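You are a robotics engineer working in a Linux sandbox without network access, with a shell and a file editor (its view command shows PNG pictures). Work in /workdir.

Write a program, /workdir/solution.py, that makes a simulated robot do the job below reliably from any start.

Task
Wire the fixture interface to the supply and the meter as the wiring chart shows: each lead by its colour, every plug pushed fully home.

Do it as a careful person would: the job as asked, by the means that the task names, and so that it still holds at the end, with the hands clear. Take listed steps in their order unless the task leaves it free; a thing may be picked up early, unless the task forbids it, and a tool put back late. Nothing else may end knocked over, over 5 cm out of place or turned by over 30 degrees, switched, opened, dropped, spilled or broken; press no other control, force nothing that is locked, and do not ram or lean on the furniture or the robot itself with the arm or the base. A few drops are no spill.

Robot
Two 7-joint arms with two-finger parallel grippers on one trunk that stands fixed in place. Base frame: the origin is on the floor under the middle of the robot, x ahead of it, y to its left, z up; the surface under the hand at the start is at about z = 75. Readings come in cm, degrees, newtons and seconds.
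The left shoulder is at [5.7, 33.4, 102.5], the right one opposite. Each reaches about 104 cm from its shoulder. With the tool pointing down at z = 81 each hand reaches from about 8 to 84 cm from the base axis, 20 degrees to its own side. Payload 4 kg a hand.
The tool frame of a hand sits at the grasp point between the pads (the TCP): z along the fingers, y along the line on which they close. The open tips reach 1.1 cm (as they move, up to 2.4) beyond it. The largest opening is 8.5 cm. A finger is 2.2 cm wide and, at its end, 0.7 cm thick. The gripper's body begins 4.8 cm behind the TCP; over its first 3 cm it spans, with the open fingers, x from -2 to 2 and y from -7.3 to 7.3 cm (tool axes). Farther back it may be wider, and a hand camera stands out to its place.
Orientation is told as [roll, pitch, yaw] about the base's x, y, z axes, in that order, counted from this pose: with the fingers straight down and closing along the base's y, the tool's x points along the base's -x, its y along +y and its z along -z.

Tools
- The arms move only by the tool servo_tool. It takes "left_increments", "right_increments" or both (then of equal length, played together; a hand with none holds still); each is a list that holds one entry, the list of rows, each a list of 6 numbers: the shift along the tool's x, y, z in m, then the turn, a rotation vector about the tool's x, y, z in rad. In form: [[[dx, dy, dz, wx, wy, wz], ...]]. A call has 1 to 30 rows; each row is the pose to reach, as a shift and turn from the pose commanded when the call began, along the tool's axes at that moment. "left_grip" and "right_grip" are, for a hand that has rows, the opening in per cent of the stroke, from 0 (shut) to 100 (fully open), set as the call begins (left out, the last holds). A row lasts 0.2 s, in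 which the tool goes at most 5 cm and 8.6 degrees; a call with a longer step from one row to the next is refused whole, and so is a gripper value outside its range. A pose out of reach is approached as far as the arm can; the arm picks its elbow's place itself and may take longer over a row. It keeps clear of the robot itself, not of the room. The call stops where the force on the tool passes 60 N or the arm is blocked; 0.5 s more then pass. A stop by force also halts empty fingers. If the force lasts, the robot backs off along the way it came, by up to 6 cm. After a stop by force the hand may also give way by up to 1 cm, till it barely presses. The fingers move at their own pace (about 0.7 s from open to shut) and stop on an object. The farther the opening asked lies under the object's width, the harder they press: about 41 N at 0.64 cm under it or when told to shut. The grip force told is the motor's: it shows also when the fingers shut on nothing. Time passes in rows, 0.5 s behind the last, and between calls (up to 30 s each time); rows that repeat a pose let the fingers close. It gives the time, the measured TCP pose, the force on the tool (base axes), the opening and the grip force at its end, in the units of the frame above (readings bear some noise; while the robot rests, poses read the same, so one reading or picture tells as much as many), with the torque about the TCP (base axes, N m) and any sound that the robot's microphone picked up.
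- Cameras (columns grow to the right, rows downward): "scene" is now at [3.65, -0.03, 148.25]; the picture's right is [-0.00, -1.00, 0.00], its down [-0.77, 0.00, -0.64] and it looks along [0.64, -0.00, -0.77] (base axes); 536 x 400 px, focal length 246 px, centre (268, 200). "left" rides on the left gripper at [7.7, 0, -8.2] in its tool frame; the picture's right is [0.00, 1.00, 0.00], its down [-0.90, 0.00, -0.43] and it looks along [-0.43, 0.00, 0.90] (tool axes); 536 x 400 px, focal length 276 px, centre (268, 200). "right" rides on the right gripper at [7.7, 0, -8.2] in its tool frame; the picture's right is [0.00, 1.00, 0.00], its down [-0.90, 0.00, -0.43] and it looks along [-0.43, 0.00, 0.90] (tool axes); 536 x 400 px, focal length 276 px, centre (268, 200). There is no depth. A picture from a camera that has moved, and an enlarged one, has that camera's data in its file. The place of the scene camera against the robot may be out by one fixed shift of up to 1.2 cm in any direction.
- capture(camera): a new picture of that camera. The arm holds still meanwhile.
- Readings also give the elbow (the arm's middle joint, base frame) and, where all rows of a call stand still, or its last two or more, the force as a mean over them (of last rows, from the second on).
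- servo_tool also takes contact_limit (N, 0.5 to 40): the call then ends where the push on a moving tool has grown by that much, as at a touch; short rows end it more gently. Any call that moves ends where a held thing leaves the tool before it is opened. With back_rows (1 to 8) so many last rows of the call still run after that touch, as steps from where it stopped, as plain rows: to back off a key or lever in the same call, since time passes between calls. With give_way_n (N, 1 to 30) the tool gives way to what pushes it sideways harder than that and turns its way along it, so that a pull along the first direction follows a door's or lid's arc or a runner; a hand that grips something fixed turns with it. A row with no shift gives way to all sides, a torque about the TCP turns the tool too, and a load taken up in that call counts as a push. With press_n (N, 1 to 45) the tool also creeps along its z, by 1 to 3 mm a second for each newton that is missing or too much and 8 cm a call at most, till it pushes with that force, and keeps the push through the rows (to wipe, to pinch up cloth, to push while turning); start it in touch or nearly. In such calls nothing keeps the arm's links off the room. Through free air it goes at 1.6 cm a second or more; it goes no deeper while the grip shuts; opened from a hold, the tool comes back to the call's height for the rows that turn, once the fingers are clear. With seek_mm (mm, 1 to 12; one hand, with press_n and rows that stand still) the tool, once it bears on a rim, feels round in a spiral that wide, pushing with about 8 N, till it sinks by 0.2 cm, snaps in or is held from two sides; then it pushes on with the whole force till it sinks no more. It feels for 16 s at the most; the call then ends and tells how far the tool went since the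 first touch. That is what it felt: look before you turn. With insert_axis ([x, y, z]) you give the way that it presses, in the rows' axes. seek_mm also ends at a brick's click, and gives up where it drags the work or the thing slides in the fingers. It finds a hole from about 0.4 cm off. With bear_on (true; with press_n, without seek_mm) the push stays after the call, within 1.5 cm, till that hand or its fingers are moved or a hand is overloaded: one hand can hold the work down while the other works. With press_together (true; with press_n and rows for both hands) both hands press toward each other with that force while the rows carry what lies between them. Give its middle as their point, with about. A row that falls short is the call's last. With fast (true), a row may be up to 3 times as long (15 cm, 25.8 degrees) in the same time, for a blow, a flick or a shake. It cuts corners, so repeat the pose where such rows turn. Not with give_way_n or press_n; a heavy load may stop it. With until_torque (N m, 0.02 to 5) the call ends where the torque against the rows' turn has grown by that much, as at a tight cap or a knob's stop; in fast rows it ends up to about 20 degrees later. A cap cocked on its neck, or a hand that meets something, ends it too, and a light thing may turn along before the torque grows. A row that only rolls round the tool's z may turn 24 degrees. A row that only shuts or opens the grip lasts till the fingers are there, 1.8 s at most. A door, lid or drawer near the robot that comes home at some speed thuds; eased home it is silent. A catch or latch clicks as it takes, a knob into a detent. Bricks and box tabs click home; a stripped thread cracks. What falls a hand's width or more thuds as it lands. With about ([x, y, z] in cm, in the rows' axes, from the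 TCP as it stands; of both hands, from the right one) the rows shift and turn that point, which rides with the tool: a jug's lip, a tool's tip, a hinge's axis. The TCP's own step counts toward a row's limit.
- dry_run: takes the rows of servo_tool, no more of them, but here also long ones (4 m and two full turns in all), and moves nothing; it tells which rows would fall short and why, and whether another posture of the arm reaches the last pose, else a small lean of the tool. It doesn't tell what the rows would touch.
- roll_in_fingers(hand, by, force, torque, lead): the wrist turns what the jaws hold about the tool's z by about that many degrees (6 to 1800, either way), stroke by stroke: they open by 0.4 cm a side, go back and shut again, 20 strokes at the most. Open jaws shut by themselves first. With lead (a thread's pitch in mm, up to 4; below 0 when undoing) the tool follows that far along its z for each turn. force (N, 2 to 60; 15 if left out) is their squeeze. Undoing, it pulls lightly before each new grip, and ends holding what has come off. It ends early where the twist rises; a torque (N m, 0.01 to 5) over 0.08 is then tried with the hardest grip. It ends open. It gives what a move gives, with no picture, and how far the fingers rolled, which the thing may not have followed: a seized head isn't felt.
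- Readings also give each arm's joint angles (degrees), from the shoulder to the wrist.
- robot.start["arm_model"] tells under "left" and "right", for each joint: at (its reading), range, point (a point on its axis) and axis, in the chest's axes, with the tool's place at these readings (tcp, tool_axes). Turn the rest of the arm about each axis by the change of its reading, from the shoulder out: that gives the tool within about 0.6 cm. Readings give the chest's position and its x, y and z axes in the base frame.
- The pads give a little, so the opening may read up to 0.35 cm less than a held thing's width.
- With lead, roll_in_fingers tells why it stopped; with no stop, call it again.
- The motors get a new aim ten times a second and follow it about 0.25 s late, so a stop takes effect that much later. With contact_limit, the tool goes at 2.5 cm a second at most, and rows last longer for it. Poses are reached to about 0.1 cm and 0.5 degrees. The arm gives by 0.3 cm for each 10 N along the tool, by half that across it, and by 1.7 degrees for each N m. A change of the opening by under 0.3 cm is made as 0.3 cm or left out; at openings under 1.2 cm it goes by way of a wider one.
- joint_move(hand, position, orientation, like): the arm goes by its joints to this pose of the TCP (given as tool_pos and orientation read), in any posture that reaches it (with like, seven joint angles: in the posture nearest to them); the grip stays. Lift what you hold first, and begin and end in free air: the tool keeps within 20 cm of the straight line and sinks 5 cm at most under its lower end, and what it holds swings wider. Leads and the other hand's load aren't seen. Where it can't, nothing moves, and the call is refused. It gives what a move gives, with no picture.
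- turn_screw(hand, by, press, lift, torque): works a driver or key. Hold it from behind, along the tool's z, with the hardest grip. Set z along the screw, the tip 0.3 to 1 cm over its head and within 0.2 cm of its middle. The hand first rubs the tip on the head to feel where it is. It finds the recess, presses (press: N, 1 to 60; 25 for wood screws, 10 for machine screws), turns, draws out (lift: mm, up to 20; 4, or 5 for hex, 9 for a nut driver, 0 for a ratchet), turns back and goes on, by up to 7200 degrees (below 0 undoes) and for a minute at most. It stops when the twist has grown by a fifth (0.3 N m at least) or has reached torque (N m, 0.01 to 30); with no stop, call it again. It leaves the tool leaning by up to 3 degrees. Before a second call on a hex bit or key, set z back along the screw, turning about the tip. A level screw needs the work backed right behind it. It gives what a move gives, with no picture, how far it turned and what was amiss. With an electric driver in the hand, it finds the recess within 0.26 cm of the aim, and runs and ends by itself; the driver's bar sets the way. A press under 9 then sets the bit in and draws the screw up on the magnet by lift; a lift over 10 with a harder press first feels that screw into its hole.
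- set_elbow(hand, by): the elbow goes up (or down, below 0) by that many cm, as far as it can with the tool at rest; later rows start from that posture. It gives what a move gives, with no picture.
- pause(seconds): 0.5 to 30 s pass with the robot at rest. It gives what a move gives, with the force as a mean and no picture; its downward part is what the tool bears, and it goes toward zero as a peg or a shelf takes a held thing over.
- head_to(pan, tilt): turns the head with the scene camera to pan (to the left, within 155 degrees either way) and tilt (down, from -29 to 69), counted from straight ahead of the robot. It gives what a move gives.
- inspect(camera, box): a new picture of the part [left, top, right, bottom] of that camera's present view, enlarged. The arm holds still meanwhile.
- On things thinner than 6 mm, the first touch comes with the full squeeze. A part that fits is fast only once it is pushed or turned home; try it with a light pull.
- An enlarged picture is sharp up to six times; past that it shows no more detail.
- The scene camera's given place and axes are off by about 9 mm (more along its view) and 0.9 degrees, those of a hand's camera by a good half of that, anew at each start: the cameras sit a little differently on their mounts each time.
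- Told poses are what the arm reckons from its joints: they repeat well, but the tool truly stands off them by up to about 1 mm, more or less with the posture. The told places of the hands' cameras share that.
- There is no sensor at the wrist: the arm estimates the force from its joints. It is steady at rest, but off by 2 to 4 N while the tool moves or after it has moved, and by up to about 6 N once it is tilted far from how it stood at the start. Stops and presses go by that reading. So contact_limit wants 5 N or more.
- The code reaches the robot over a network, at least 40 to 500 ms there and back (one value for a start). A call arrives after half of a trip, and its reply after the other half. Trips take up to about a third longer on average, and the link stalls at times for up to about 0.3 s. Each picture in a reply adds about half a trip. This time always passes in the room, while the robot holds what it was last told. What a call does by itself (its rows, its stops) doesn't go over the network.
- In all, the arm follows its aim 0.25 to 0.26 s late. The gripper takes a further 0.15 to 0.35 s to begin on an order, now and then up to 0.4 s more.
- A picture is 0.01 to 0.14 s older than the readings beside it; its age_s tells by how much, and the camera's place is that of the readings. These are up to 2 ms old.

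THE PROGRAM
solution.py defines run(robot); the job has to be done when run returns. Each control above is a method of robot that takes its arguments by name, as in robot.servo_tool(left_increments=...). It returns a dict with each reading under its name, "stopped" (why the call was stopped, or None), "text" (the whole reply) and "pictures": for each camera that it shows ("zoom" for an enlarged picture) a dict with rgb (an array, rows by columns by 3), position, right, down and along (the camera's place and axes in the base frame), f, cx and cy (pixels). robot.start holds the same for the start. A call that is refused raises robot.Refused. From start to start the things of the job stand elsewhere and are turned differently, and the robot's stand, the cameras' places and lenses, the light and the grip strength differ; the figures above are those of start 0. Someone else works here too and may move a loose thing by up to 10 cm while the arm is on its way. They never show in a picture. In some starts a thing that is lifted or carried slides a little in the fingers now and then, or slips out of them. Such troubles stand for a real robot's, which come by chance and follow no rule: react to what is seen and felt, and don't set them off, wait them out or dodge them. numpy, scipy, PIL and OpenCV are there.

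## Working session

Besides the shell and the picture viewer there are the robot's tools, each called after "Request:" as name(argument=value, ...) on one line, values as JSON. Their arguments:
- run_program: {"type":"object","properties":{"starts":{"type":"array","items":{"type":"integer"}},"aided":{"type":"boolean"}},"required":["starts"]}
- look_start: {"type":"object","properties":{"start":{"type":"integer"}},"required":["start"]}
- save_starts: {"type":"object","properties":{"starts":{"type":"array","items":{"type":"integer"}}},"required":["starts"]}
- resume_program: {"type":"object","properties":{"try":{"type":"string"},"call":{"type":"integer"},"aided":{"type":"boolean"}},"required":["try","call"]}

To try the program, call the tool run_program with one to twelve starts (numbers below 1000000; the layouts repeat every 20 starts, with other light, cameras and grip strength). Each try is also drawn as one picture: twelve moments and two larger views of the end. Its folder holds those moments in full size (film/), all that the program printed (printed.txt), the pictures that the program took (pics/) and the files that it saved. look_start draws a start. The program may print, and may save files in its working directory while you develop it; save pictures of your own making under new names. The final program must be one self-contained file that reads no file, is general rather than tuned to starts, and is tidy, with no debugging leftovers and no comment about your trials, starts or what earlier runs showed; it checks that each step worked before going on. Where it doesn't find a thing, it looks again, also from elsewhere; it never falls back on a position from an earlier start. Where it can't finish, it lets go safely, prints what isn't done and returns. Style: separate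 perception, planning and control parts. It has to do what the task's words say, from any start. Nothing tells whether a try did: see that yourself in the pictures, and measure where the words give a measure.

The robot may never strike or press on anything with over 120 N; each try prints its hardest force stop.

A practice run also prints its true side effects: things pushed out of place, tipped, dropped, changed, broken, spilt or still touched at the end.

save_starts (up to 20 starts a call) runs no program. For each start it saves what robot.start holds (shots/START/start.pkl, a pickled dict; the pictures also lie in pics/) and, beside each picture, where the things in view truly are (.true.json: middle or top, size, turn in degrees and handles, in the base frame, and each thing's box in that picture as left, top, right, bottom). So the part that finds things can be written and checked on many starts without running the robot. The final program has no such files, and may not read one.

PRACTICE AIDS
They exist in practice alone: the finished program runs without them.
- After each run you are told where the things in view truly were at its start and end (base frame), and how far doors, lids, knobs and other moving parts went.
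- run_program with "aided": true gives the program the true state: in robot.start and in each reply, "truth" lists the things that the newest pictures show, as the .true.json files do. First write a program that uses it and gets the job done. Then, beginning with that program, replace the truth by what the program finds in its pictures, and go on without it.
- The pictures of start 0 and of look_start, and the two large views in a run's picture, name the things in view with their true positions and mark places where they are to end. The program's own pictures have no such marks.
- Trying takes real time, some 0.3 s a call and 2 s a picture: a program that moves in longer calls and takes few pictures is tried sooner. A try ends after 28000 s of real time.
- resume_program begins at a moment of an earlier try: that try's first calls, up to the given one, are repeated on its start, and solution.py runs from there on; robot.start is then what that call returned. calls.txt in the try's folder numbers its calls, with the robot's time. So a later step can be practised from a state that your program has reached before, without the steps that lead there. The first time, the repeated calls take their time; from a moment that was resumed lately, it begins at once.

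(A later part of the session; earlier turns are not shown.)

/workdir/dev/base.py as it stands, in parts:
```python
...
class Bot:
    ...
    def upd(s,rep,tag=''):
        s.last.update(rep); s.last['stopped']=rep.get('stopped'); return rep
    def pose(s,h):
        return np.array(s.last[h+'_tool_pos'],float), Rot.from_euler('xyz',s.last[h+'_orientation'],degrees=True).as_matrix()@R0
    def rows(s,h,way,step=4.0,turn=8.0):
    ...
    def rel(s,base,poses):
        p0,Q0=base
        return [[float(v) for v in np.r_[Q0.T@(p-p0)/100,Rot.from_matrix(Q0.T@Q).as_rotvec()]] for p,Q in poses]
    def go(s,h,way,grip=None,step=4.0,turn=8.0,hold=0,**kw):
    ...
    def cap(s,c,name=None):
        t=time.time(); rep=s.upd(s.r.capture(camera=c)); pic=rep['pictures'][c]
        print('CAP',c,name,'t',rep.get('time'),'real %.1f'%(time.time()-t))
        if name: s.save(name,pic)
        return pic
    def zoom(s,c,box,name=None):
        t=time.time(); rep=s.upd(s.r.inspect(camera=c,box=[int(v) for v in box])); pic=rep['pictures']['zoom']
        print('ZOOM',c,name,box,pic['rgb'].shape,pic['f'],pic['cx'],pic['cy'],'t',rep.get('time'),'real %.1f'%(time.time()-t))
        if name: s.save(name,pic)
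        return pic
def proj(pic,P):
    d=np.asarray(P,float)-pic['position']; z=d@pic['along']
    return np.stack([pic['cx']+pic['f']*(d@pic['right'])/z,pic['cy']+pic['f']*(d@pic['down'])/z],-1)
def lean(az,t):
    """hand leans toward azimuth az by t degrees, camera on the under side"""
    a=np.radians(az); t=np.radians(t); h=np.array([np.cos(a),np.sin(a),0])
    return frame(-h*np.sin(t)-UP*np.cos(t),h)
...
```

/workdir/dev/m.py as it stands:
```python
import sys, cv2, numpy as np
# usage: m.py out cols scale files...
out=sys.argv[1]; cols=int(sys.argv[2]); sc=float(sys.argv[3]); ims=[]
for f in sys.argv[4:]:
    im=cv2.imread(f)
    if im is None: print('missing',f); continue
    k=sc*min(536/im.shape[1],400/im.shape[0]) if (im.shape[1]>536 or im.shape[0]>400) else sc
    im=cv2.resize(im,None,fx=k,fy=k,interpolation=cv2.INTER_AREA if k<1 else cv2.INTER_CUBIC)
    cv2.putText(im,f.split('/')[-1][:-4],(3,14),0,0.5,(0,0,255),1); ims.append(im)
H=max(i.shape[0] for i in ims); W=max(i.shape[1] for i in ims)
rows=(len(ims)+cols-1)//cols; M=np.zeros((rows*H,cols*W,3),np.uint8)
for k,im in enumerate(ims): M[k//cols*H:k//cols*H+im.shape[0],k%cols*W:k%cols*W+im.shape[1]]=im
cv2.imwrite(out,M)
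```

```bash
cd /workdir; cd $(ls -d runs/* | tail -1); pwd; grep -vE "^CAP|^ZOOM" printed.txt | cut -c1-200 | head -100
```

```text
/workdir/runs/004_start0
GO left 30 t 6.7 [55.01, 30.02, 100.03] [0.1, -0.1, -135.2] F [-0.8, 0.3, 0.4] w 2.96 0.1 None [] J [0.2, 27.0, -4.8, 79.8, 2.2, 73.2, -50.0] real 1.9
GO left 6 t 8.6 [55.0, 30.04, 100.02] [-0.2, -0.2, -89.9] F [-0.4, 1.2, -0.5] w 2.96 0.2 None [] J [6.8, 26.9, 5.8, 79.8, -2.9, 73.6, -91.0] real 0.7
GO left 3 t 9.8 [58.08, 29.23, 89.38] [0.3, -9.6, -69.2] F [-1.1, 0.0, 0.7] w 2.96 0.1 None [] J [2.9, 34.5, 6.7, 89.0, -15.8, 54.5, -99.3] real 0.4
GO left 3 t 11.5 [58.18, 29.07, 78.94] [0.0, -10.1, -68.9] F [-0.7, 0.9, 0.2] w 2.96 0.0 None [] J [0.4, 43.9, 3.0, 94.2, -18.2, 40.0, -95.6] real 0.4
GO left 7 t 13.6 [58.05, 29.17, 77.49] [0.0, -10.0, -69.0] F [-0.9, 0.8, 2.6] w 2.96 0.1 stopped in row 7 (left hand): the force on the tool changed by as much as was asked; the commanded pose now lie
STOP stopped in row 7 (left hand): the force on the tool changed by as much as was asked; the commanded pose now lies on the row's line, as far along as the tool got
GO left 1 t 14.5 [58.02, 29.16, 77.93] [0.0, -10.0, -68.9] F [-0.3, 0.9, -0.4] w 2.96 0.1 None [] J [0.3, 44.8, 2.8, 94.8, -18.6, 38.5, -95.0] real 0.4
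GO left 4 t 16.6 [58.05, 29.17, 77.88] [0.0, -10.0, -68.9] F [-0.2, 0.6, -0.1] w 1.27 40.8 None [] J [0.3, 44.9, 2.8, 94.8, -18.6, 38.5, -95.0] real 0.8
GO right 5 t 18.9 [35.01, -19.93, 105.0] [0.3, -28.1, 19.9] F [-1.2, -0.4, -0.3] w 8.53 0.0 None [] J [18.0, -17.0, -6.1, 126.2, 0.0, 42.8, 175.6] real 1.2
GO left 26 t 24.8 [51.93, 8.09, 118.08] [0.0, -20.1, -90.1] F [-0.8, 0.7, -0.9] w 1.27 40.6 None [] J [16.5, 24.4, -1.1, 54.1, -18.8, 95.1, -110.1] real 4.3
   [([51.9, 7.4, 116.0], 180.0, 100), ([49.8, 13.2, 89.4], -11.0, 5)]
   [([51.9, 7.4, 116.0], 180.0, 100), ([52.2, 12.7, 89.2], -13.0, 5)]
   [([51.9, 7.4, 116.0], 180.0, 100), ([54.6, 14.1, 89.5], -17.0, 7)]
   [([51.9, 7.4, 116.0], 180.0, 100), ([51.6, 14.2, 89.3], -12.0, 2)]
   [([51.9, 7.4, 116.0], 180.0, 100), ([50.3, 13.0, 89.3], -11.0, 5)]
   [([51.9, 7.4, 116.0], 180.0, 100), ([52.7, 13.0, 89.2], -14.0, 5)]
   [([51.9, 7.4, 116.0], 180.0, 100), ([53.7, 13.5, 89.3], -15.0, 5)]
   [([51.9, 7.4, 116.0], 180.0, 100), ([52.8, 13.7, 89.3], -14.0, 4)]
   [([51.9, 7.4, 116.0], 180.0, 100), ([52.4, 13.6, 89.3], -13.0, 4)]
   [([51.9, 7.4, 116.0], 180.0, 100), ([52.4, 13.5, 89.2], -13.0, 4)]
   [([51.9, 7.4, 116.0], 180.0, 100), ([52.4, 13.5, 89.2], -13.0, 4)]
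   [([51.9, 7.4, 116.0], 180.0, 100), ([52.4, 13.5, 89.2], -13.0, 4)]
   [([51.9, 7.4, 116.0], 180.0, 100), ([52.4, 13.5, 89.2], -13.0, 4)]
   [([51.9, 7.4, 116.0], 180.0, 100), ([52.4, 13.5, 89.2], -13.0, 4)]
   [([51.9, 7.4, 116.0], 180.0, 100), ([52.4, 13.5, 89.2], -13.0, 4)]
   [([51.9, 7.4, 116.0], 180.0, 100), ([52.4, 13.5, 89.2], -13.0, 4)]
   [([51.9, 7.4, 116.0], 180.0, 100), ([52.4, 13.5, 89.2], -13.0, 4)]
   [([51.9, 7.4, 116.0], 180.0, 100), ([52.4, 13.5, 89.2], -13.0, 4)]
   [([51.9, 7.4, 116.0], 180.0, 100), ([52.4, 13.5, 89.2], -13.0, 4)]
GO right 9 t 37.3 [42.35, 9.73, 91.03] [-0.5, -28.0, 20.1] F [-0.6, -0.5, 0.5] w 4.32 0.1 None [] J [44.8, 31.3, -20.9, 101.5, 51.4, 38.2, 100.5] real 1.6
GO right 2 t 39.0 [47.98, 11.89, 91.13] [0.3, -27.7, 19.8] F [0.0, -2.9, -0.7] w 4.32 0.0 None [] J [40.0, 36.7, -22.9, 91.5, 48.7, 40.3, 109.4] real 0.8
GO right 4 t 41.1 [51.79, 13.26, 91.15] [0.1, -28.3, 20.0] F [0.1, -2.3, -0.7] w 4.32 0.1 None [] J [38.2, 40.5, -23.6, 84.6, 48.1, 42.2, 114.1] real 1.0
   [([51.9, 7.4, 116.0], 180.0, 100), ([53.5, 13.4, 89.2], -32.0, 5)]
GO right 4 t 43.8 [51.78, 13.24, 91.15] [0.1, -28.4, 20.0] F [-0.1, -2.3, -0.5] w 0.0 29.6 None [] J [38.3, 40.5, -23.5, 84.7, 48.2, 42.1, 114.0] real 1.6
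   [([51.9, 7.4, 116.0], 180.0, 100), ([54.7, 14.1, 89.4], -20.0, 5)]
GO left 7 t 46.5 [52.0, 20.0, 111.98] [0.0, -29.9, -90.0] F [-1.0, -0.4, 0.5] w 1.27 40.9 None [] J [-4.8, 20.7, -2.4, 75.0, -29.1, 86.3, -85.1] real 1.8
GO right 9 t 49.0 [52.0, 8.1, 108.01] [-0.2, -27.8, 20.2] F [0.9, -3.7, -1.5] w 0.0 29.3 None [] J [28.3, 28.4, -33.3, 74.1, 35.5, 61.7, 133.2] real 2.0
GO left 10 t 51.7 [54.02, 15.04, 92.99] [-0.1, -40.2, -89.7] F [-1.9, -0.5, 1.5] w 1.27 41.0 None [] J [-7.3, 35.3, -7.3, 95.3, -43.3, 59.1, -62.8] real 2.2
GO left 4 t 54.9 [54.02, 14.92, 93.01] [-0.1, -40.2, -89.8] F [-1.8, 0.1, 1.5] w 5.07 0.1 None [] J [-7.1, 35.2, -7.2, 95.3, -43.3, 59.0, -62.9] real 1.2
   [([48.0, 18.8, 75.6], -79.0, 90), ([51.3, 22.9, 75.7], -88.0, 90)]
   [([48.0, 18.8, 75.6], -79.0, 90), ([51.3, 22.9, 75.7], -88.0, 90)]
   [([48.0, 18.8, 75.6], -79.0, 90), ([51.3, 22.9, 75.7], -88.0, 90)]
GO left 4 t 57.3 [54.04, 21.07, 93.06] [0.2, -28.0, -90.3] F [-0.9, -0.6, 1.2] w 5.07 0.0 None [] J [-3.8, 31.8, -0.8, 92.8, -31.9, 61.0, -69.5] real 0.5
   [([48.0, 18.8, 75.6], -79.0, 90), ([51.3, 22.9, 75.7], -88.0, 90)]
   [([48.0, 18.8, 75.6], -79.0, 90), ([51.3, 22.9, 75.7], -88.0, 90)]
   [([48.0, 18.8, 75.6], -79.0, 90), ([51.3, 22.9, 75.7], -88.0, 90)]
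   [([48.0, 18.8, 75.6], -79.0, 90), ([51.3, 22.9, 75.7], -88.0, 90)]
   [([48.0, 18.8, 75.6], -79.0, 90), ([51.3, 22.9, 75.7], -88.0, 90)]
   [([48.0, 18.8, 75.6], -79.0, 90), ([51.3, 22.9, 75.7], -88.0, 90)]
   [([48.0, 18.8, 75.6], -79.0, 90), ([51.3, 22.9, 75.7], -88.0, 90)]
   [([48.0, 18.8, 75.6], -79.0, 90), ([51.3, 22.9, 75.7], -88.0, 90)]
   [([48.0, 18.8, 75.6], -79.0, 90), ([51.3, 22.9, 75.7], -88.0, 90)]
   [([48.0, 18.8, 75.6], -79.0, 90), ([51.3, 22.9, 75.7], -88.0, 90)]
   [([48.0, 18.8, 75.6], -79.0, 90), ([51.3, 22.9, 75.7], -88.0, 90)]
   [([48.0, 18.8, 75.6], -79.0, 90), ([51.3, 22.9, 75.7], -88.0, 90)]
   [([48.0, 18.8, 75.6], -79.0, 90), ([51.3, 22.9, 75.7], -88.0, 90)]
   [([48.0, 18.8, 75.6], -79.0, 90), ([51.3, 22.9, 75.7], -88.0, 90)]
   [([48.0, 18.8, 75.6], -79.0, 90), ([51.3, 22.9, 75.7], -88.0, 90)]
Traceback (most recent call last):
  File "solution.py", line 111, in run
    low=np.array(min((p['centre'] for p in P),key=lambda c:c[2])); assert low[2]>82
                                                                          ^^^^^^^^^
AssertionError
```

```bash
cd /workdir; cd runs/004_start0; python3 ../../dev/m.py ../../tmp/a.png 3 1 a2.png a3.png a4.png a4r.png a5.png a5z.png a6.png a7.png film/0[67]*.png | head; ls film
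```

```text
00_0s.png
01_25s.png
02_27s.png
03_28s.png
04_29s.png
05_34s.png
06_52s.png
07_56s.png
08_58s.png
09_60s.png
10_65s.png
11_67s.png
```

View /workdir/tmp/a.png

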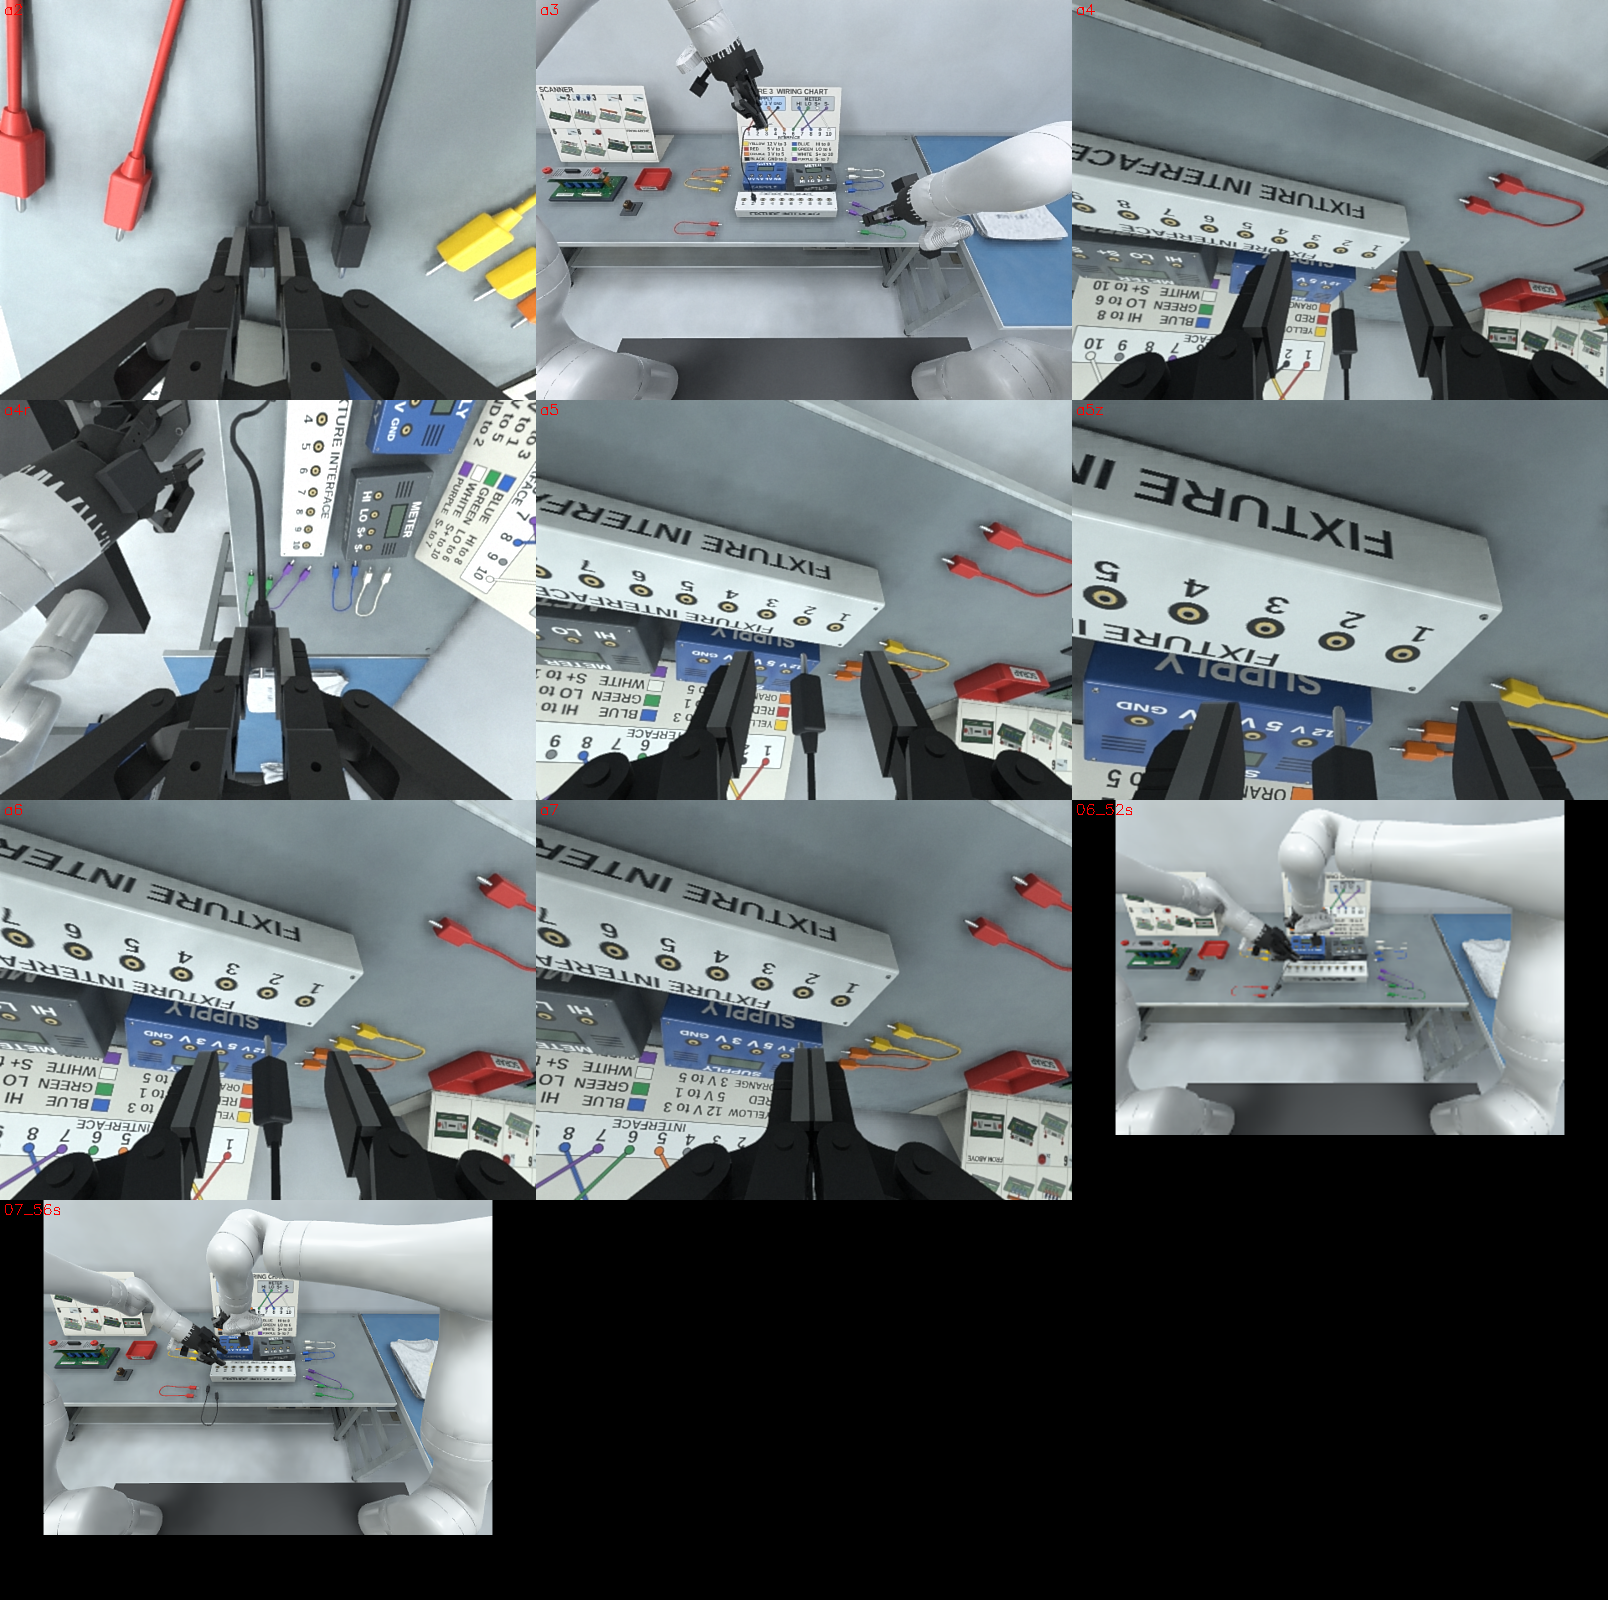

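```bash
cd /workdir; python3 - <<'E'
import json
print(sorted({x['foot_top_z'][0] for i in range(20) for x in json.load(open(f'/workdir/shots/{i}/pics/000_scene.true.json'))['things'] if 'plug' in x['name']}))
E
cat > dev/e3.py <<'E'
def both(b,ways,grip=None,step=4.0,turn=8.0):
    P={h:b.rows(h,w,step,turn) for h,w in ways.items()}; n=max(map(len,P.values()))
    P={h:p+[p[-1]]*(n-len(p)) for h,p in P.items()}; base={h:b.pose(h) for h in P}
    for i in range(0,n,30):
        a={h+'_increments':[b.rel(base[h],P[h][i:i+30])] for h in P}
        if grip is not None: a.update({h+'_grip':grip for h in P})
        rep=b.upd(b.r.servo_tool(**a)); base={h:P[h][i:i+30][-1] for h in P}
        print('BOTH',[(rep[h+'_tool_pos'],rep[h+'_orientation'],rep[h+'_joint angles']) for h in P],rep['stopped'])
def onplane(p,uv,z):
    d=p['along']+p['right']*(uv[0]-p['cx'])/p['f']+p['down']*(uv[1]-p['cy'])/p['f']; return p['position']+d*(z-p['position'][2])/d[2]
def run(robot):
    b=Bot(robot)
    both(b,{'left':[([42,40,112],lean(200,0))],'right':[([42,-40,112],lean(160,0))]})
    b.upd(robot.head_to(pan=0,tilt=50))
    pic=b.cap('scene','s0')
    im=pic['rgb'].astype(float); blue=((im[...,2]-im[...,0]>50)&(im[...,2]-im[...,1]>25)&(im[...,0]<70)).astype(np.uint8)
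    blue[:,345:]=0; blue=cv2.morphologyEx(blue,cv2.MORPH_CLOSE,np.ones((5,5)))
    n,l,st,ce=cv2.connectedComponentsWithStats(blue); k=1+np.argmax(st[1:,4]); sup=onplane(pic,ce[k],78.5); print(sup)
    c=sup+[-6,-9,0.5]
    u=proj(pic,c); b.zoom('scene',[u[0]-80,u[1]-60,u[0]+80,u[1]+60],'s1')
    u=proj(pic,c+[20,0,12]); b.zoom('scene',[u[0]-70,u[1]-52,u[0]+70,u[1]+52],'s2')
    for s,nm in ((1,'s3'),(-1,'s4')):
        u=proj(pic,c+[-2,s*34,-4]); b.zoom('scene',[u[0]-70,u[1]-52,u[0]+70,u[1]+52],nm)
    for h,s in (('left',1),('right',-1)):
        def A(az): return 180+s*(az-180)
        k=0
        for az,t,off,dist in [(190,-5,(-2,0,0),28),(190,30,(-2,6,0),26),(240,0,(-2,6,0),28),(275,-30,(-2,4,0),28),(330,-30,(-2,6,0),28),(390,-15,(-2,6,0),28),(450,10,(0,6,0),28),(450,35,(0,6,0),25)]:
            Q=lean(A(az),t); al=Q@np.array([-0.43,0,0.9]); cam=c+np.array(off)*[1,s,1]-al*dist
            p=cam-Q@np.array([7.7,0,-8.2]); p[2]=max(p[2],91)
            try: b.go(h,[(p,Q)])
            except RuntimeError: pass
            b.cap(h,f'{h}{k}'); k+=1
        for j,dx in enumerate((-12,8)):
            Q=lean(A(450),-25); p=c+[dx,s*36,20]
            try: b.go(h,[(p,Q)])
            except RuntimeError: pass
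            b.cap(h,f'{h}t{j}')
        b.go(h,[([42,s*42,112],lean(A(450),0))])
E
cat dev/base.py dev/e3.py > solution.py
```

```text
[74.9, 75.0]
```

Request:
run_program(starts=[0,7,11])

```text
start 0: the program ran to its end; ended at 66 s after 49 calls; force stops 0; side effects: none; picture: runs/005_start0/film.png
truly, at the start (base frame, cm): yellow patch lead middle [71.4, 40.5, 75.3]; yellow patch plug middle [67.6, 32.4, 75.6], turned 169.0 degrees; yellow patch plug middle [71.8, 31.6, 75.6], turned 169.0 degrees; red patch lead middle [50.2, 37.8, 75.3]; red patch plug middle [47.6, 29.2, 75.6], turned 177.0 degrees; red patch plug middle [51.8, 29.0, 75.6], turned 177.0 degrees; orange patch lead middle [77.1, 39.1, 75.3]; orange patch plug middle [75.6, 30.3, 75.6], turned -176.0 degrees; orange patch plug middle [79.8, 30.6, 75.6], turned -176.0 degrees; black patch lead middle [57.0, 37.7, 75.3]; black patch plug middle [58.2, 28.9, 75.6], turned -159.0 degrees; black patch plug middle [62.1, 30.4, 75.6], turned -159.0 degrees; blue patch lead middle [70.7, -29.2, 75.3]; blue patch plug middle [67.5, -20.8, 75.6], turned 7.0 degrees; blue patch plug middle [71.6, -20.3, 75.6], turned 7.0 degrees; green patch lead middle [49.1, -32.2, 75.4]
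truly, at the end (base frame, cm): yellow patch lead middle [71.4, 40.5, 75.3]; yellow patch plug middle [67.6, 32.4, 75.6], turned 169.0 degrees; yellow patch plug middle [71.8, 31.6, 75.6], turned 169.0 degrees; red patch lead middle [50.2, 37.8, 75.3]; red patch plug middle [47.6, 29.2, 75.6], turned 177.0 degrees; red patch plug middle [51.8, 29.0, 75.6], turned 177.0 degrees; orange patch lead middle [77.1, 39.1, 75.3]; orange patch plug middle [75.6, 30.3, 75.6], turned -176.0 degrees; orange patch plug middle [79.8, 30.6, 75.6], turned -176.0 degrees; black patch lead middle [57.0, 37.7, 75.3]; black patch plug middle [58.2, 28.9, 75.6], turned -159.0 degrees; black patch plug middle [62.1, 30.4, 75.6], turned -159.0 degrees; blue patch lead middle [70.7, -29.2, 75.3]; blue patch plug middle [67.5, -20.8, 75.6], turned 7.0 degrees; blue patch plug middle [71.6, -20.3, 75.6], turned 7.0 degrees; green patch lead middle [49.1, -32.2, 75.4]
.3, -0.9, -0.2] w 8.53 0.0 None [] J [31.8, 61.3, -0.8, 21.0, 0.7, 97.9, 88.0] real 0.7
CAP right right2 t None real 0.4
GO right 6 t 46.1 [65.32, -3.27, 95.91] [0.4, 30.2, -94.8] F [-0.7, 0.3, 0.7] w 8.53 0.0 None [] J [9.4, 45.3, -9.1, 62.9, -24.4, 63.0, 79.3] real 0.6
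CAP right right3 t None real 0.3
GO right 7 t 48.7 [61.57, -3.06, 95.9] [-0.3, 29.7, -149.8] F [-1.9, -0.8, 0.0] w 8.53 0.2 None [] J [39.8, 30.2, 19.1, 91.9, -23.6, 31.3, 21.8] real 0.6
CAP right right4 t None real 0.3
GO right 8 t 51.3 [65.53, -0.52, 96.53] [-0.1, 15.3, 149.7] F [0.6, -1.5, -0.2] w 8.53 0.0 None [] J [49.2, 54.1, 44.4, 45.4, -22.9, 80.0, -50.6] real 0.7
CAP right right5 t None real 0.4
GO right 9 t 54.1 [67.72, -7.85, 95.04] [0.0, -10.1, 90.1] F [-1.2, -1.2, -0.6] w 8.53 0.1 None [] J [30.9, 55.7, 42.7, 42.9, -44.1, 89.5, -93.2] real 0.8
CAP right right6 t None real 0.6
GO right 4 t 56.0 [67.74, -11.38, 91.01] [0.0, -35.1, 90.1] F [-2.8, 0.1, 0.3] w 8.53 0.1 None [] J [17.4, 53.9, 32.0, 62.3, -61.7, 81.2, -68.7] real 0.5
CAP right right7 t None real 0.6
GO right 8 t 58.7 [55.67, -30.61, 99.09] [0.1, 25.1, 89.9] F [0.4, -1.4, -1.1] w 8.53 0.1 None [] J [49.9, 43.0, 62.6, 79.2, -12.6, 75.9, -83.0] real 0.7
CAP right rightt0 t None real 0.4
GO right 6 t 61.6 [73.69, -30.71, 98.91] [-0.3, 24.9, 89.7] F [0.0, -0.6, -0.1] w 8.53 0.1 None [] J [14.0, 69.1, 53.3, 2.5, -26.1, 112.4, -92.5] real 0.9
time: 61.6
left_tool_pos: [42.01, 42.0, 112.06]
left_orientation: [-0.3, 0.2, -90.3]
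left_force: [-0.7, 0.5, -0.2]
left_torque: [0.04, -0.15, -0.1]
left_width: 8.53
left_gripper_force: 0.1
left_joint angles: [11.4, 8.0, 30.3, 85.0, -3.7, 88.3, -71.0]
left_elbow: [12.19, 32.4, 144.11]
right_tool_pos: [73.69, -30.71, 98.91]
right_orientation: [-0.3, 24.9, 89.7]
right_force: [0.0, -0.6, -0.1]
right_torque: [0.04, 0.08, -0.05]
right_width: 8.53
right_gripper_force: 0.1
right_joint angles: [14.0, 69.1, 53.3, 2.5, -26.1, 112.4, -92.5]
right_elbow: [44.51, -24.19, 117.0]
right hand out of reach, approached as far as the arm can: row 6 (row 6: joint 4 at its end (1 is at the shoulder); short by 2.0 cm and 0.0 degrees)
right joints allow a turn about the tool's z of: [80.0, -260.0]
chest position: [0.01, -0.01, 102.5]
chest axes: [[1.0, 0.0, 0.0], [0.0, 1.0, 0.0], [0.0, 0.0, 1.0]]
head pan, tilt: [0.0, 50.1]
CAP right rightt1 t None real 0.4
GO right 10 t 66.0 [42.14, -41.97, 112.09] [0.1, 0.3, 90.3] F [-1.4, -1.3, -0.8] w 8.53 0.1 None [] J [35.5, 11.3, 61.8, 85.5, -9.7, 89.1, -63.7] real 1.2

start 7: the program crashed; ended at 5 s after 6 calls; force stops 0; side effects: none; picture: runs/005_start7/film.png
truly, at the start (base frame, cm): yellow patch lead middle [68.8, 26.7, 75.3]; yellow patch plug middle [66.2, 18.2, 75.6], turned 176.0 degrees; yellow patch plug middle [70.4, 17.9, 75.6], turned 176.0 degrees; red patch lead middle [56.0, 24.6, 75.3]; red patch plug middle [50.7, 17.5, 75.6], turned 156.0 degrees; red patch plug middle [54.5, 15.8, 75.6], turned 159.0 degrees; orange patch lead middle [80.0, 25.2, 75.3]; orange patch plug middle [76.8, 16.9, 75.6], turned 173.0 degrees; orange patch plug middle [81.0, 16.4, 75.6], turned 173.0 degrees; black patch lead middle [61.0, 20.0, 75.3]; black patch plug middle [59.1, 11.3, 75.6], turned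 -179.0 degrees; black patch plug middle [63.3, 11.4, 75.6], turned -179.0 degrees; blue patch lead middle [71.8, -46.1, 75.3]; blue patch plug middle [67.8, -38.0, 75.6], turned 12.0 degrees; blue patch plug middle [71.9, -37.1, 75.6], turned 12.0 degrees; green patch lead middle [49.3, -33.5, 75.3]
truly, at the end (base frame, cm): yellow patch lead middle [68.8, 26.7, 75.3]; yellow patch plug middle [66.2, 18.2, 75.6], turned 176.0 degrees; yellow patch plug middle [70.4, 17.9, 75.6], turned 176.0 degrees; red patch lead middle [56.0, 24.6, 75.3]; red patch plug middle [50.7, 17.5, 75.6], turned 156.0 degrees; red patch plug middle [54.5, 15.8, 75.6], turned 159.0 degrees; orange patch lead middle [80.0, 25.2, 75.3]; orange patch plug middle [76.8, 16.9, 75.6], turned 173.0 degrees; orange patch plug middle [81.0, 16.4, 75.6], turned 173.0 degrees; black patch lead middle [61.0, 20.0, 75.3]; black patch plug middle [59.1, 11.3, 75.6], turned -179.0 degrees; black patch plug middle [63.3, 11.4, 75.6], turned -179.0 degrees; blue patch lead middle [71.8, -46.1, 75.3]; blue patch plug middle [67.8, -38.0, 75.6], turned 12.0 degrees; blue patch plug middle [71.9, -37.1, 75.6], turned 12.0 degrees; green patch lead middle [49.3, -33.5, 75.3]
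BOTH [([42.04, 39.9, 112.02], [0.0, 0.0, 20.1], [-21.1, 7.6, -11.8, 84.8, 1.6, 87.7, 169.1]), ([41.98, -40.02, 112.04], [0.0, 0.1, -19.9], [-66.0, 26.0, -85.4, 83.5, 26.0, 94.0, 143.0])] None
CAP scene s0 t None real 0.5
[68.43634213 69.69652166 78.5       ]
ZOOM scene s1 [np.float64(46.22289970789225), np.float64(139.17475903627064), np.float64(206.22289970789225), np.float64(259.17475903627064)] (400, 536, 3) 708.2 741.3 203.3 t None real 0.4
ZOOM scene s2 [np.float64(61.8092487715783), np.float64(95.46791530187679), np.float64(201.8092487715783), np.float64(199.4679153018768)] (400, 536, 3) 813.4 792.5 402.9 t None real 0.3
Traceback (most recent call last):
  File "solution.py", line 87, in run
    u=proj(pic,c+[-2,s*34,-4]); b.zoom('scene',[u[0]-70,u[1]-52,u[0]+70,u[1]+52],nm)
                                ~~~~~~^^^^^^^^^^^^^^^^^^^^^^^^^^^^^^^^^^^^^^^^^^^^^^
  File "solution.py", line 51, in zoom
    t=time.time(); rep=s.upd(s.r.inspect(camera=c,box=[int(v) for v in box])); pic=rep['pictures']['zoom']
                             ~~~~~~~~~~~^^^^^^^^^^^^^^^^^^^^^^^^^^^^^^^^^^^^
Refused: -18 is not a number from 0 to 536

start 11: the program ran to its end; ended at 53 s after 49 calls; force stops 0; side effects: none; picture: runs/005_start11/film.png
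truly, at the start (base frame, cm): yellow patch lead middle [52.2, 29.3, 75.3]; yellow patch plug middle [50.8, 20.5, 75.6], turned -175.0 degrees; yellow patch plug middle [55.0, 20.8, 75.6], turned -175.0 degrees; red patch lead middle [35.6, 27.5, 75.3]; red patch plug middle [32.8, 19.1, 75.6], turned 175.0 degrees; red patch plug middle [37.0, 18.7, 75.6], turned 175.0 degrees; orange patch lead middle [60.8, 28.4, 75.3]; orange patch plug middle [60.9, 19.4, 75.6], turned -165.0 degrees; orange patch plug middle [64.9, 20.5, 75.6], turned -165.0 degrees; black patch lead middle [45.4, 27.4, 75.3]; black patch plug middle [41.5, 19.4, 75.6], turned 167.0 degrees; black patch plug middle [45.6, 18.5, 75.6], turned 167.0 degrees; blue patch lead middle [55.5, -42.0, 75.3]; blue patch plug middle [52.9, -33.4, 75.6], turned 3.0 degrees; blue patch plug middle [57.1, -33.2, 75.6], turned 3.0 degrees; green patch lead middle [32.0, -35.3, 75.3]
truly, at the end (base frame, cm): yellow patch lead middle [52.2, 29.3, 75.3]; yellow patch plug middle [50.8, 20.5, 75.6], turned -175.0 degrees; yellow patch plug middle [55.0, 20.8, 75.6], turned -175.0 degrees; red patch lead middle [35.6, 27.5, 75.3]; red patch plug middle [32.8, 19.1, 75.6], turned 175.0 degrees; red patch plug middle [37.0, 18.7, 75.6], turned 175.0 degrees; orange patch lead middle [60.8, 28.4, 75.3]; orange patch plug middle [60.9, 19.4, 75.6], turned -165.0 degrees; orange patch plug middle [64.9, 20.5, 75.6], turned -165.0 degrees; black patch lead middle [45.4, 27.4, 75.3]; black patch plug middle [41.5, 19.4, 75.6], turned 167.0 degrees; black patch plug middle [45.6, 18.5, 75.6], turned 167.0 degrees; blue patch lead middle [55.5, -42.0, 75.3]; blue patch plug middle [52.9, -33.4, 75.6], turned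 3.0 degrees; blue patch plug middle [57.1, -33.2, 75.6], turned 3.0 degrees; green patch lead middle [32.0, -35.3, 75.3]
] [-0.1, 24.6, -90.1] F [0.5, -1.3, 0.4] w 8.52 0.1 None [] J [75.3, 38.5, 79.6, 99.4, -13.8, 72.3, -84.4] real 0.7
CAP left leftt0 t None real 0.3
GO left 5 t 25.9 [63.48, 26.48, 98.9] [0.0, 25.1, -90.0] F [-1.6, 0.0, 1.1] w 8.52 0.1 None [] J [42.6, 55.0, 65.7, 56.1, -23.4, 89.3, -83.0] real 0.5
CAP left leftt1 t None real 0.3
GO left 8 t 28.5 [41.96, 41.88, 112.08] [0.0, 0.2, -90.1] F [0.7, -0.2, -0.1] w 8.52 0.1 None [] J [44.0, 14.8, 76.2, 86.0, -14.2, 90.3, -58.3] real 0.7
GO right 9 t 31.0 [50.6, -9.11, 96.34] [-0.2, 5.2, -9.9] F [0.2, 0.6, 0.3] w 8.52 0.1 None [] J [8.1, 37.7, -33.3, 74.9, 16.4, 76.7, 129.4] real 0.9
CAP right right0 t None real 0.4
GO right 5 t 33.1 [43.11, -13.79, 91.06] [0.5, -30.0, -10.4] F [1.2, 1.8, 0.8] w 8.52 0.0 None [] J [38.0, 16.6, -8.0, 126.2, 57.0, 31.9, 76.1] real 0.6
CAP right right1 t None real 0.4
GO right 8 t 35.4 [51.4, -11.78, 95.97] [-0.1, 0.1, -60.1] F [-0.8, 0.8, 0.0] w 8.52 0.1 None [] J [16.7, 31.0, -13.2, 81.9, 7.1, 68.1, 89.1] real 0.6
CAP right right2 t None real 0.3
GO right 6 t 37.4 [53.08, -18.44, 96.01] [0.4, 30.0, -94.8] F [1.9, 2.8, 0.8] w 8.52 0.1 None [] J [-13.4, 28.6, -18.0, 95.3, -25.9, 55.8, 97.3] real 0.5
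CAP right right3 t None real 0.3
GO right 7 t 39.5 [49.35, -18.02, 95.86] [-0.4, 29.7, -150.2] F [-0.4, 2.9, 2.2] w 8.52 0.0 None [] J [15.0, 10.5, 2.2, 121.7, -25.8, 21.1, 38.8] real 0.7
CAP right right4 t None real 0.4
GO right 8 t 42.1 [53.4, -15.56, 96.49] [0.0, 15.3, 150.0] F [0.5, 1.5, -0.2] w 8.52 0.1 None [] J [59.1, 29.9, 47.8, 93.4, -12.8, 55.3, -41.0] real 0.7
CAP right right5 t None real 0.4
GO right 9 t 44.6 [55.49, -22.88, 94.99] [0.2, -9.9, 89.9] F [-0.5, 2.3, 0.0] w 8.52 0.0 None [] J [35.3, 37.0, 51.2, 85.8, -39.3, 75.2, -67.6] real 0.7
CAP right right6 t None real 0.4
GO right 4 t 46.2 [55.46, -26.28, 91.05] [-0.3, -35.1, 90.5] F [1.2, 1.6, 1.3] w 8.52 0.0 None [] J [10.3, 42.0, 38.5, 91.0, -57.2, 81.6, -42.4] real 0.5
CAP right right7 t None real 0.7
GO right 8 t 48.5 [43.51, -45.67, 99.13] [-0.5, 25.0, 89.7] F [-0.3, 0.8, -0.9] w 8.52 0.1 None [] J [54.0, 27.8, 76.7, 108.2, -4.3, 55.8, -69.2] real 0.7
CAP right rightt0 t None real 0.4
GO right 5 t 50.4 [63.48, -45.68, 98.68] [0.6, 25.3, 90.0] F [-0.6, 1.9, -1.0] w 8.52 0.1 None [] J [26.3, 49.3, 59.4, 65.3, -17.1, 75.9, -68.7] real 0.5
CAP right rightt1 t None real 0.3
GO right 7 t 53.2 [42.08, -42.01, 112.04] [0.1, 0.0, 90.3] F [0.0, 1.3, -0.1] w 8.52 0.0 None [] J [36.8, 11.8, 64.3, 85.6, -10.7, 89.3, -62.4] real 0.9
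```

```bash
cd /workdir; ls runs; cd runs/005_start0; grep -E "^GO|^BOTH|^STOP" printed.txt | cut -c1-170 | head -100; python3 ../../dev/m.py ../../tmp/a.png 4 0.75 s[0-4].png left?.png leftt?.png right[0-2].png rightt?.png
```

```text
002_start0
003_start0
004_start0
005_start0
005_start11
005_start7
BOTH [([41.98, 40.04, 112.01], [0.1, 0.2, 20.1], [-58.8, 15.4, -63.0, 83.6, 13.7, 89.5, 156.5]), ([41.97, -40.03, 112.01], [0.0, -0.1, -19.9], [-19.7, 7.5, -9.9, 85.0, 1.
GO left 11 t 8.1 [62.88, 4.78, 96.34] [0.2, 4.9, 10.1] F [0.1, 2.2, -0.6] w 8.53 0.1 None [] J [14.2, 59.7, -46.0, 33.9, 35.0, 98.2, 131.5] real 0.9
GO left 5 t 10.5 [55.3, 9.55, 91.09] [-0.4, -30.0, 10.0] F [-0.1, -0.1, 0.6] w 8.53 0.0 None [] J [17.3, 31.8, -28.9, 104.3, 61.3, 43.2, 84.8] real 0.6
GO left 8 t 13.1 [63.54, 7.57, 95.88] [-0.1, -0.2, 60.1] F [-0.7, 0.8, -0.3] w 8.53 0.0 None [] J [13.0, 51.9, -31.3, 46.9, 24.3, 85.9, 84.5] real 0.6
GO left 6 t 15.3 [65.25, 14.02, 95.93] [0.4, 29.9, 95.2] F [-0.5, -0.7, 0.3] w 8.53 0.2 None [] J [-14.6, 48.7, -39.7, 65.9, 0.1, 63.8, 73.1] real 0.5
GO left 7 t 17.9 [61.68, 13.73, 95.89] [0.1, 30.5, 149.9] F [0.4, 1.5, 1.1] w 8.53 0.0 None [] J [5.3, 26.0, -13.7, 99.5, -2.9, 25.5, 16.4] real 0.6
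GO left 8 t 20.5 [65.56, 11.27, 96.51] [-0.2, 14.9, -149.9] F [0.6, 0.2, -0.7] w 8.53 0.0 None [] J [34.8, 42.4, 18.8, 62.1, -0.8, 67.9, -51.6] real 0.7
GO left 9 t 23.3 [67.71, 18.59, 95.06] [0.0, -9.8, -90.1] F [-1.2, 0.2, 1.0] w 8.53 0.2 None [] J [16.5, 48.6, 20.9, 51.7, -25.6, 82.0, -88.6] real 0.6
GO left 4 t 25.1 [67.75, 21.93, 90.95] [0.1, -35.2, -90.0] F [-0.3, 0.4, 1.1] w 8.53 0.1 None [] J [-1.8, 51.9, 10.2, 61.3, -44.0, 78.0, -67.6] real 0.4
GO left 8 t 27.8 [55.74, 41.49, 99.12] [0.3, 24.9, -89.9] F [0.5, -0.1, -0.8] w 8.53 0.0 None [] J [28.1, 32.5, 37.9, 83.8, 6.0, 67.2, -87.4] real 0.7
GO left 5 t 30.9 [75.2, 41.35, 98.82] [0.0, 25.3, -90.1] F [-0.7, 1.5, -1.9] w 8.53 0.1 None [] J [4.9, 68.9, 32.4, 3.4, -5.1, 107.6, -84.6] real 1.0
GO left 9 t 34.6 [41.99, 41.99, 112.02] [0.0, 0.2, -90.3] F [-0.1, 0.5, 0.2] w 8.53 0.0 None [] J [11.4, 7.8, 30.3, 85.3, -3.7, 87.9, -71.0] real 1.0
GO right 14 t 38.5 [62.14, 3.84, 97.1] [0.1, 4.7, -10.8] F [-0.5, -1.3, -1.7] w 8.53 0.2 None [] J [31.4, 68.9, -16.3, 2.7, 12.5, 111.8, 135.8] real 1.2
GO right 5 t 41.3 [55.22, 1.22, 91.02] [0.1, -29.9, -10.0] F [1.1, -2.7, 1.1] w 8.53 0.0 None [] J [50.5, 36.1, 5.5, 90.3, 33.4, 41.3, 100.4] real 0.7
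GO right 8 t 44.0 [63.59, 3.04, 96.0] [-0.2, 0.0, -60.0] F [-0.3, -0.9, -0.2] w 8.53 0.0 None [] J [31.8, 61.3, -0.8, 21.0, 0.7, 97.9, 88.0] real 0.7
GO right 6 t 46.1 [65.32, -3.27, 95.91] [0.4, 30.2, -94.8] F [-0.7, 0.3, 0.7] w 8.53 0.0 None [] J [9.4, 45.3, -9.1, 62.9, -24.4, 63.0, 79.3] real 0.6
GO right 7 t 48.7 [61.57, -3.06, 95.9] [-0.3, 29.7, -149.8] F [-1.9, -0.8, 0.0] w 8.53 0.2 None [] J [39.8, 30.2, 19.1, 91.9, -23.6, 31.3, 21.8] real 0.6
GO right 8 t 51.3 [65.53, -0.52, 96.53] [-0.1, 15.3, 149.7] F [0.6, -1.5, -0.2] w 8.53 0.0 None [] J [49.2, 54.1, 44.4, 45.4, -22.9, 80.0, -50.6] real 0.7
GO right 9 t 54.1 [67.72, -7.85, 95.04] [0.0, -10.1, 90.1] F [-1.2, -1.2, -0.6] w 8.53 0.1 None [] J [30.9, 55.7, 42.7, 42.9, -44.1, 89.5, -93.2] real 0.8
GO right 4 t 56.0 [67.74, -11.38, 91.01] [0.0, -35.1, 90.1] F [-2.8, 0.1, 0.3] w 8.53 0.1 None [] J [17.4, 53.9, 32.0, 62.3, -61.7, 81.2, -68.7] real 0.5
GO right 8 t 58.7 [55.67, -30.61, 99.09] [0.1, 25.1, 89.9] F [0.4, -1.4, -1.1] w 8.53 0.1 None [] J [49.9, 43.0, 62.6, 79.2, -12.6, 75.9, -83.0] real 0.7
GO right 6 t 61.6 [73.69, -30.71, 98.91] [-0.3, 24.9, 89.7] F [0.0, -0.6, -0.1] w 8.53 0.1 None [] J [14.0, 69.1, 53.3, 2.5, -26.1, 112.4, -92.5] real 0.9
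GO right 10 t 66.0 [42.14, -41.97, 112.09] [0.1, 0.3, 90.3] F [-1.4, -1.3, -0.8] w 8.53 0.1 None [] J [35.5, 11.3, 61.8, 85.5, -9.7, 89.1, -63.7] real 1.2
```

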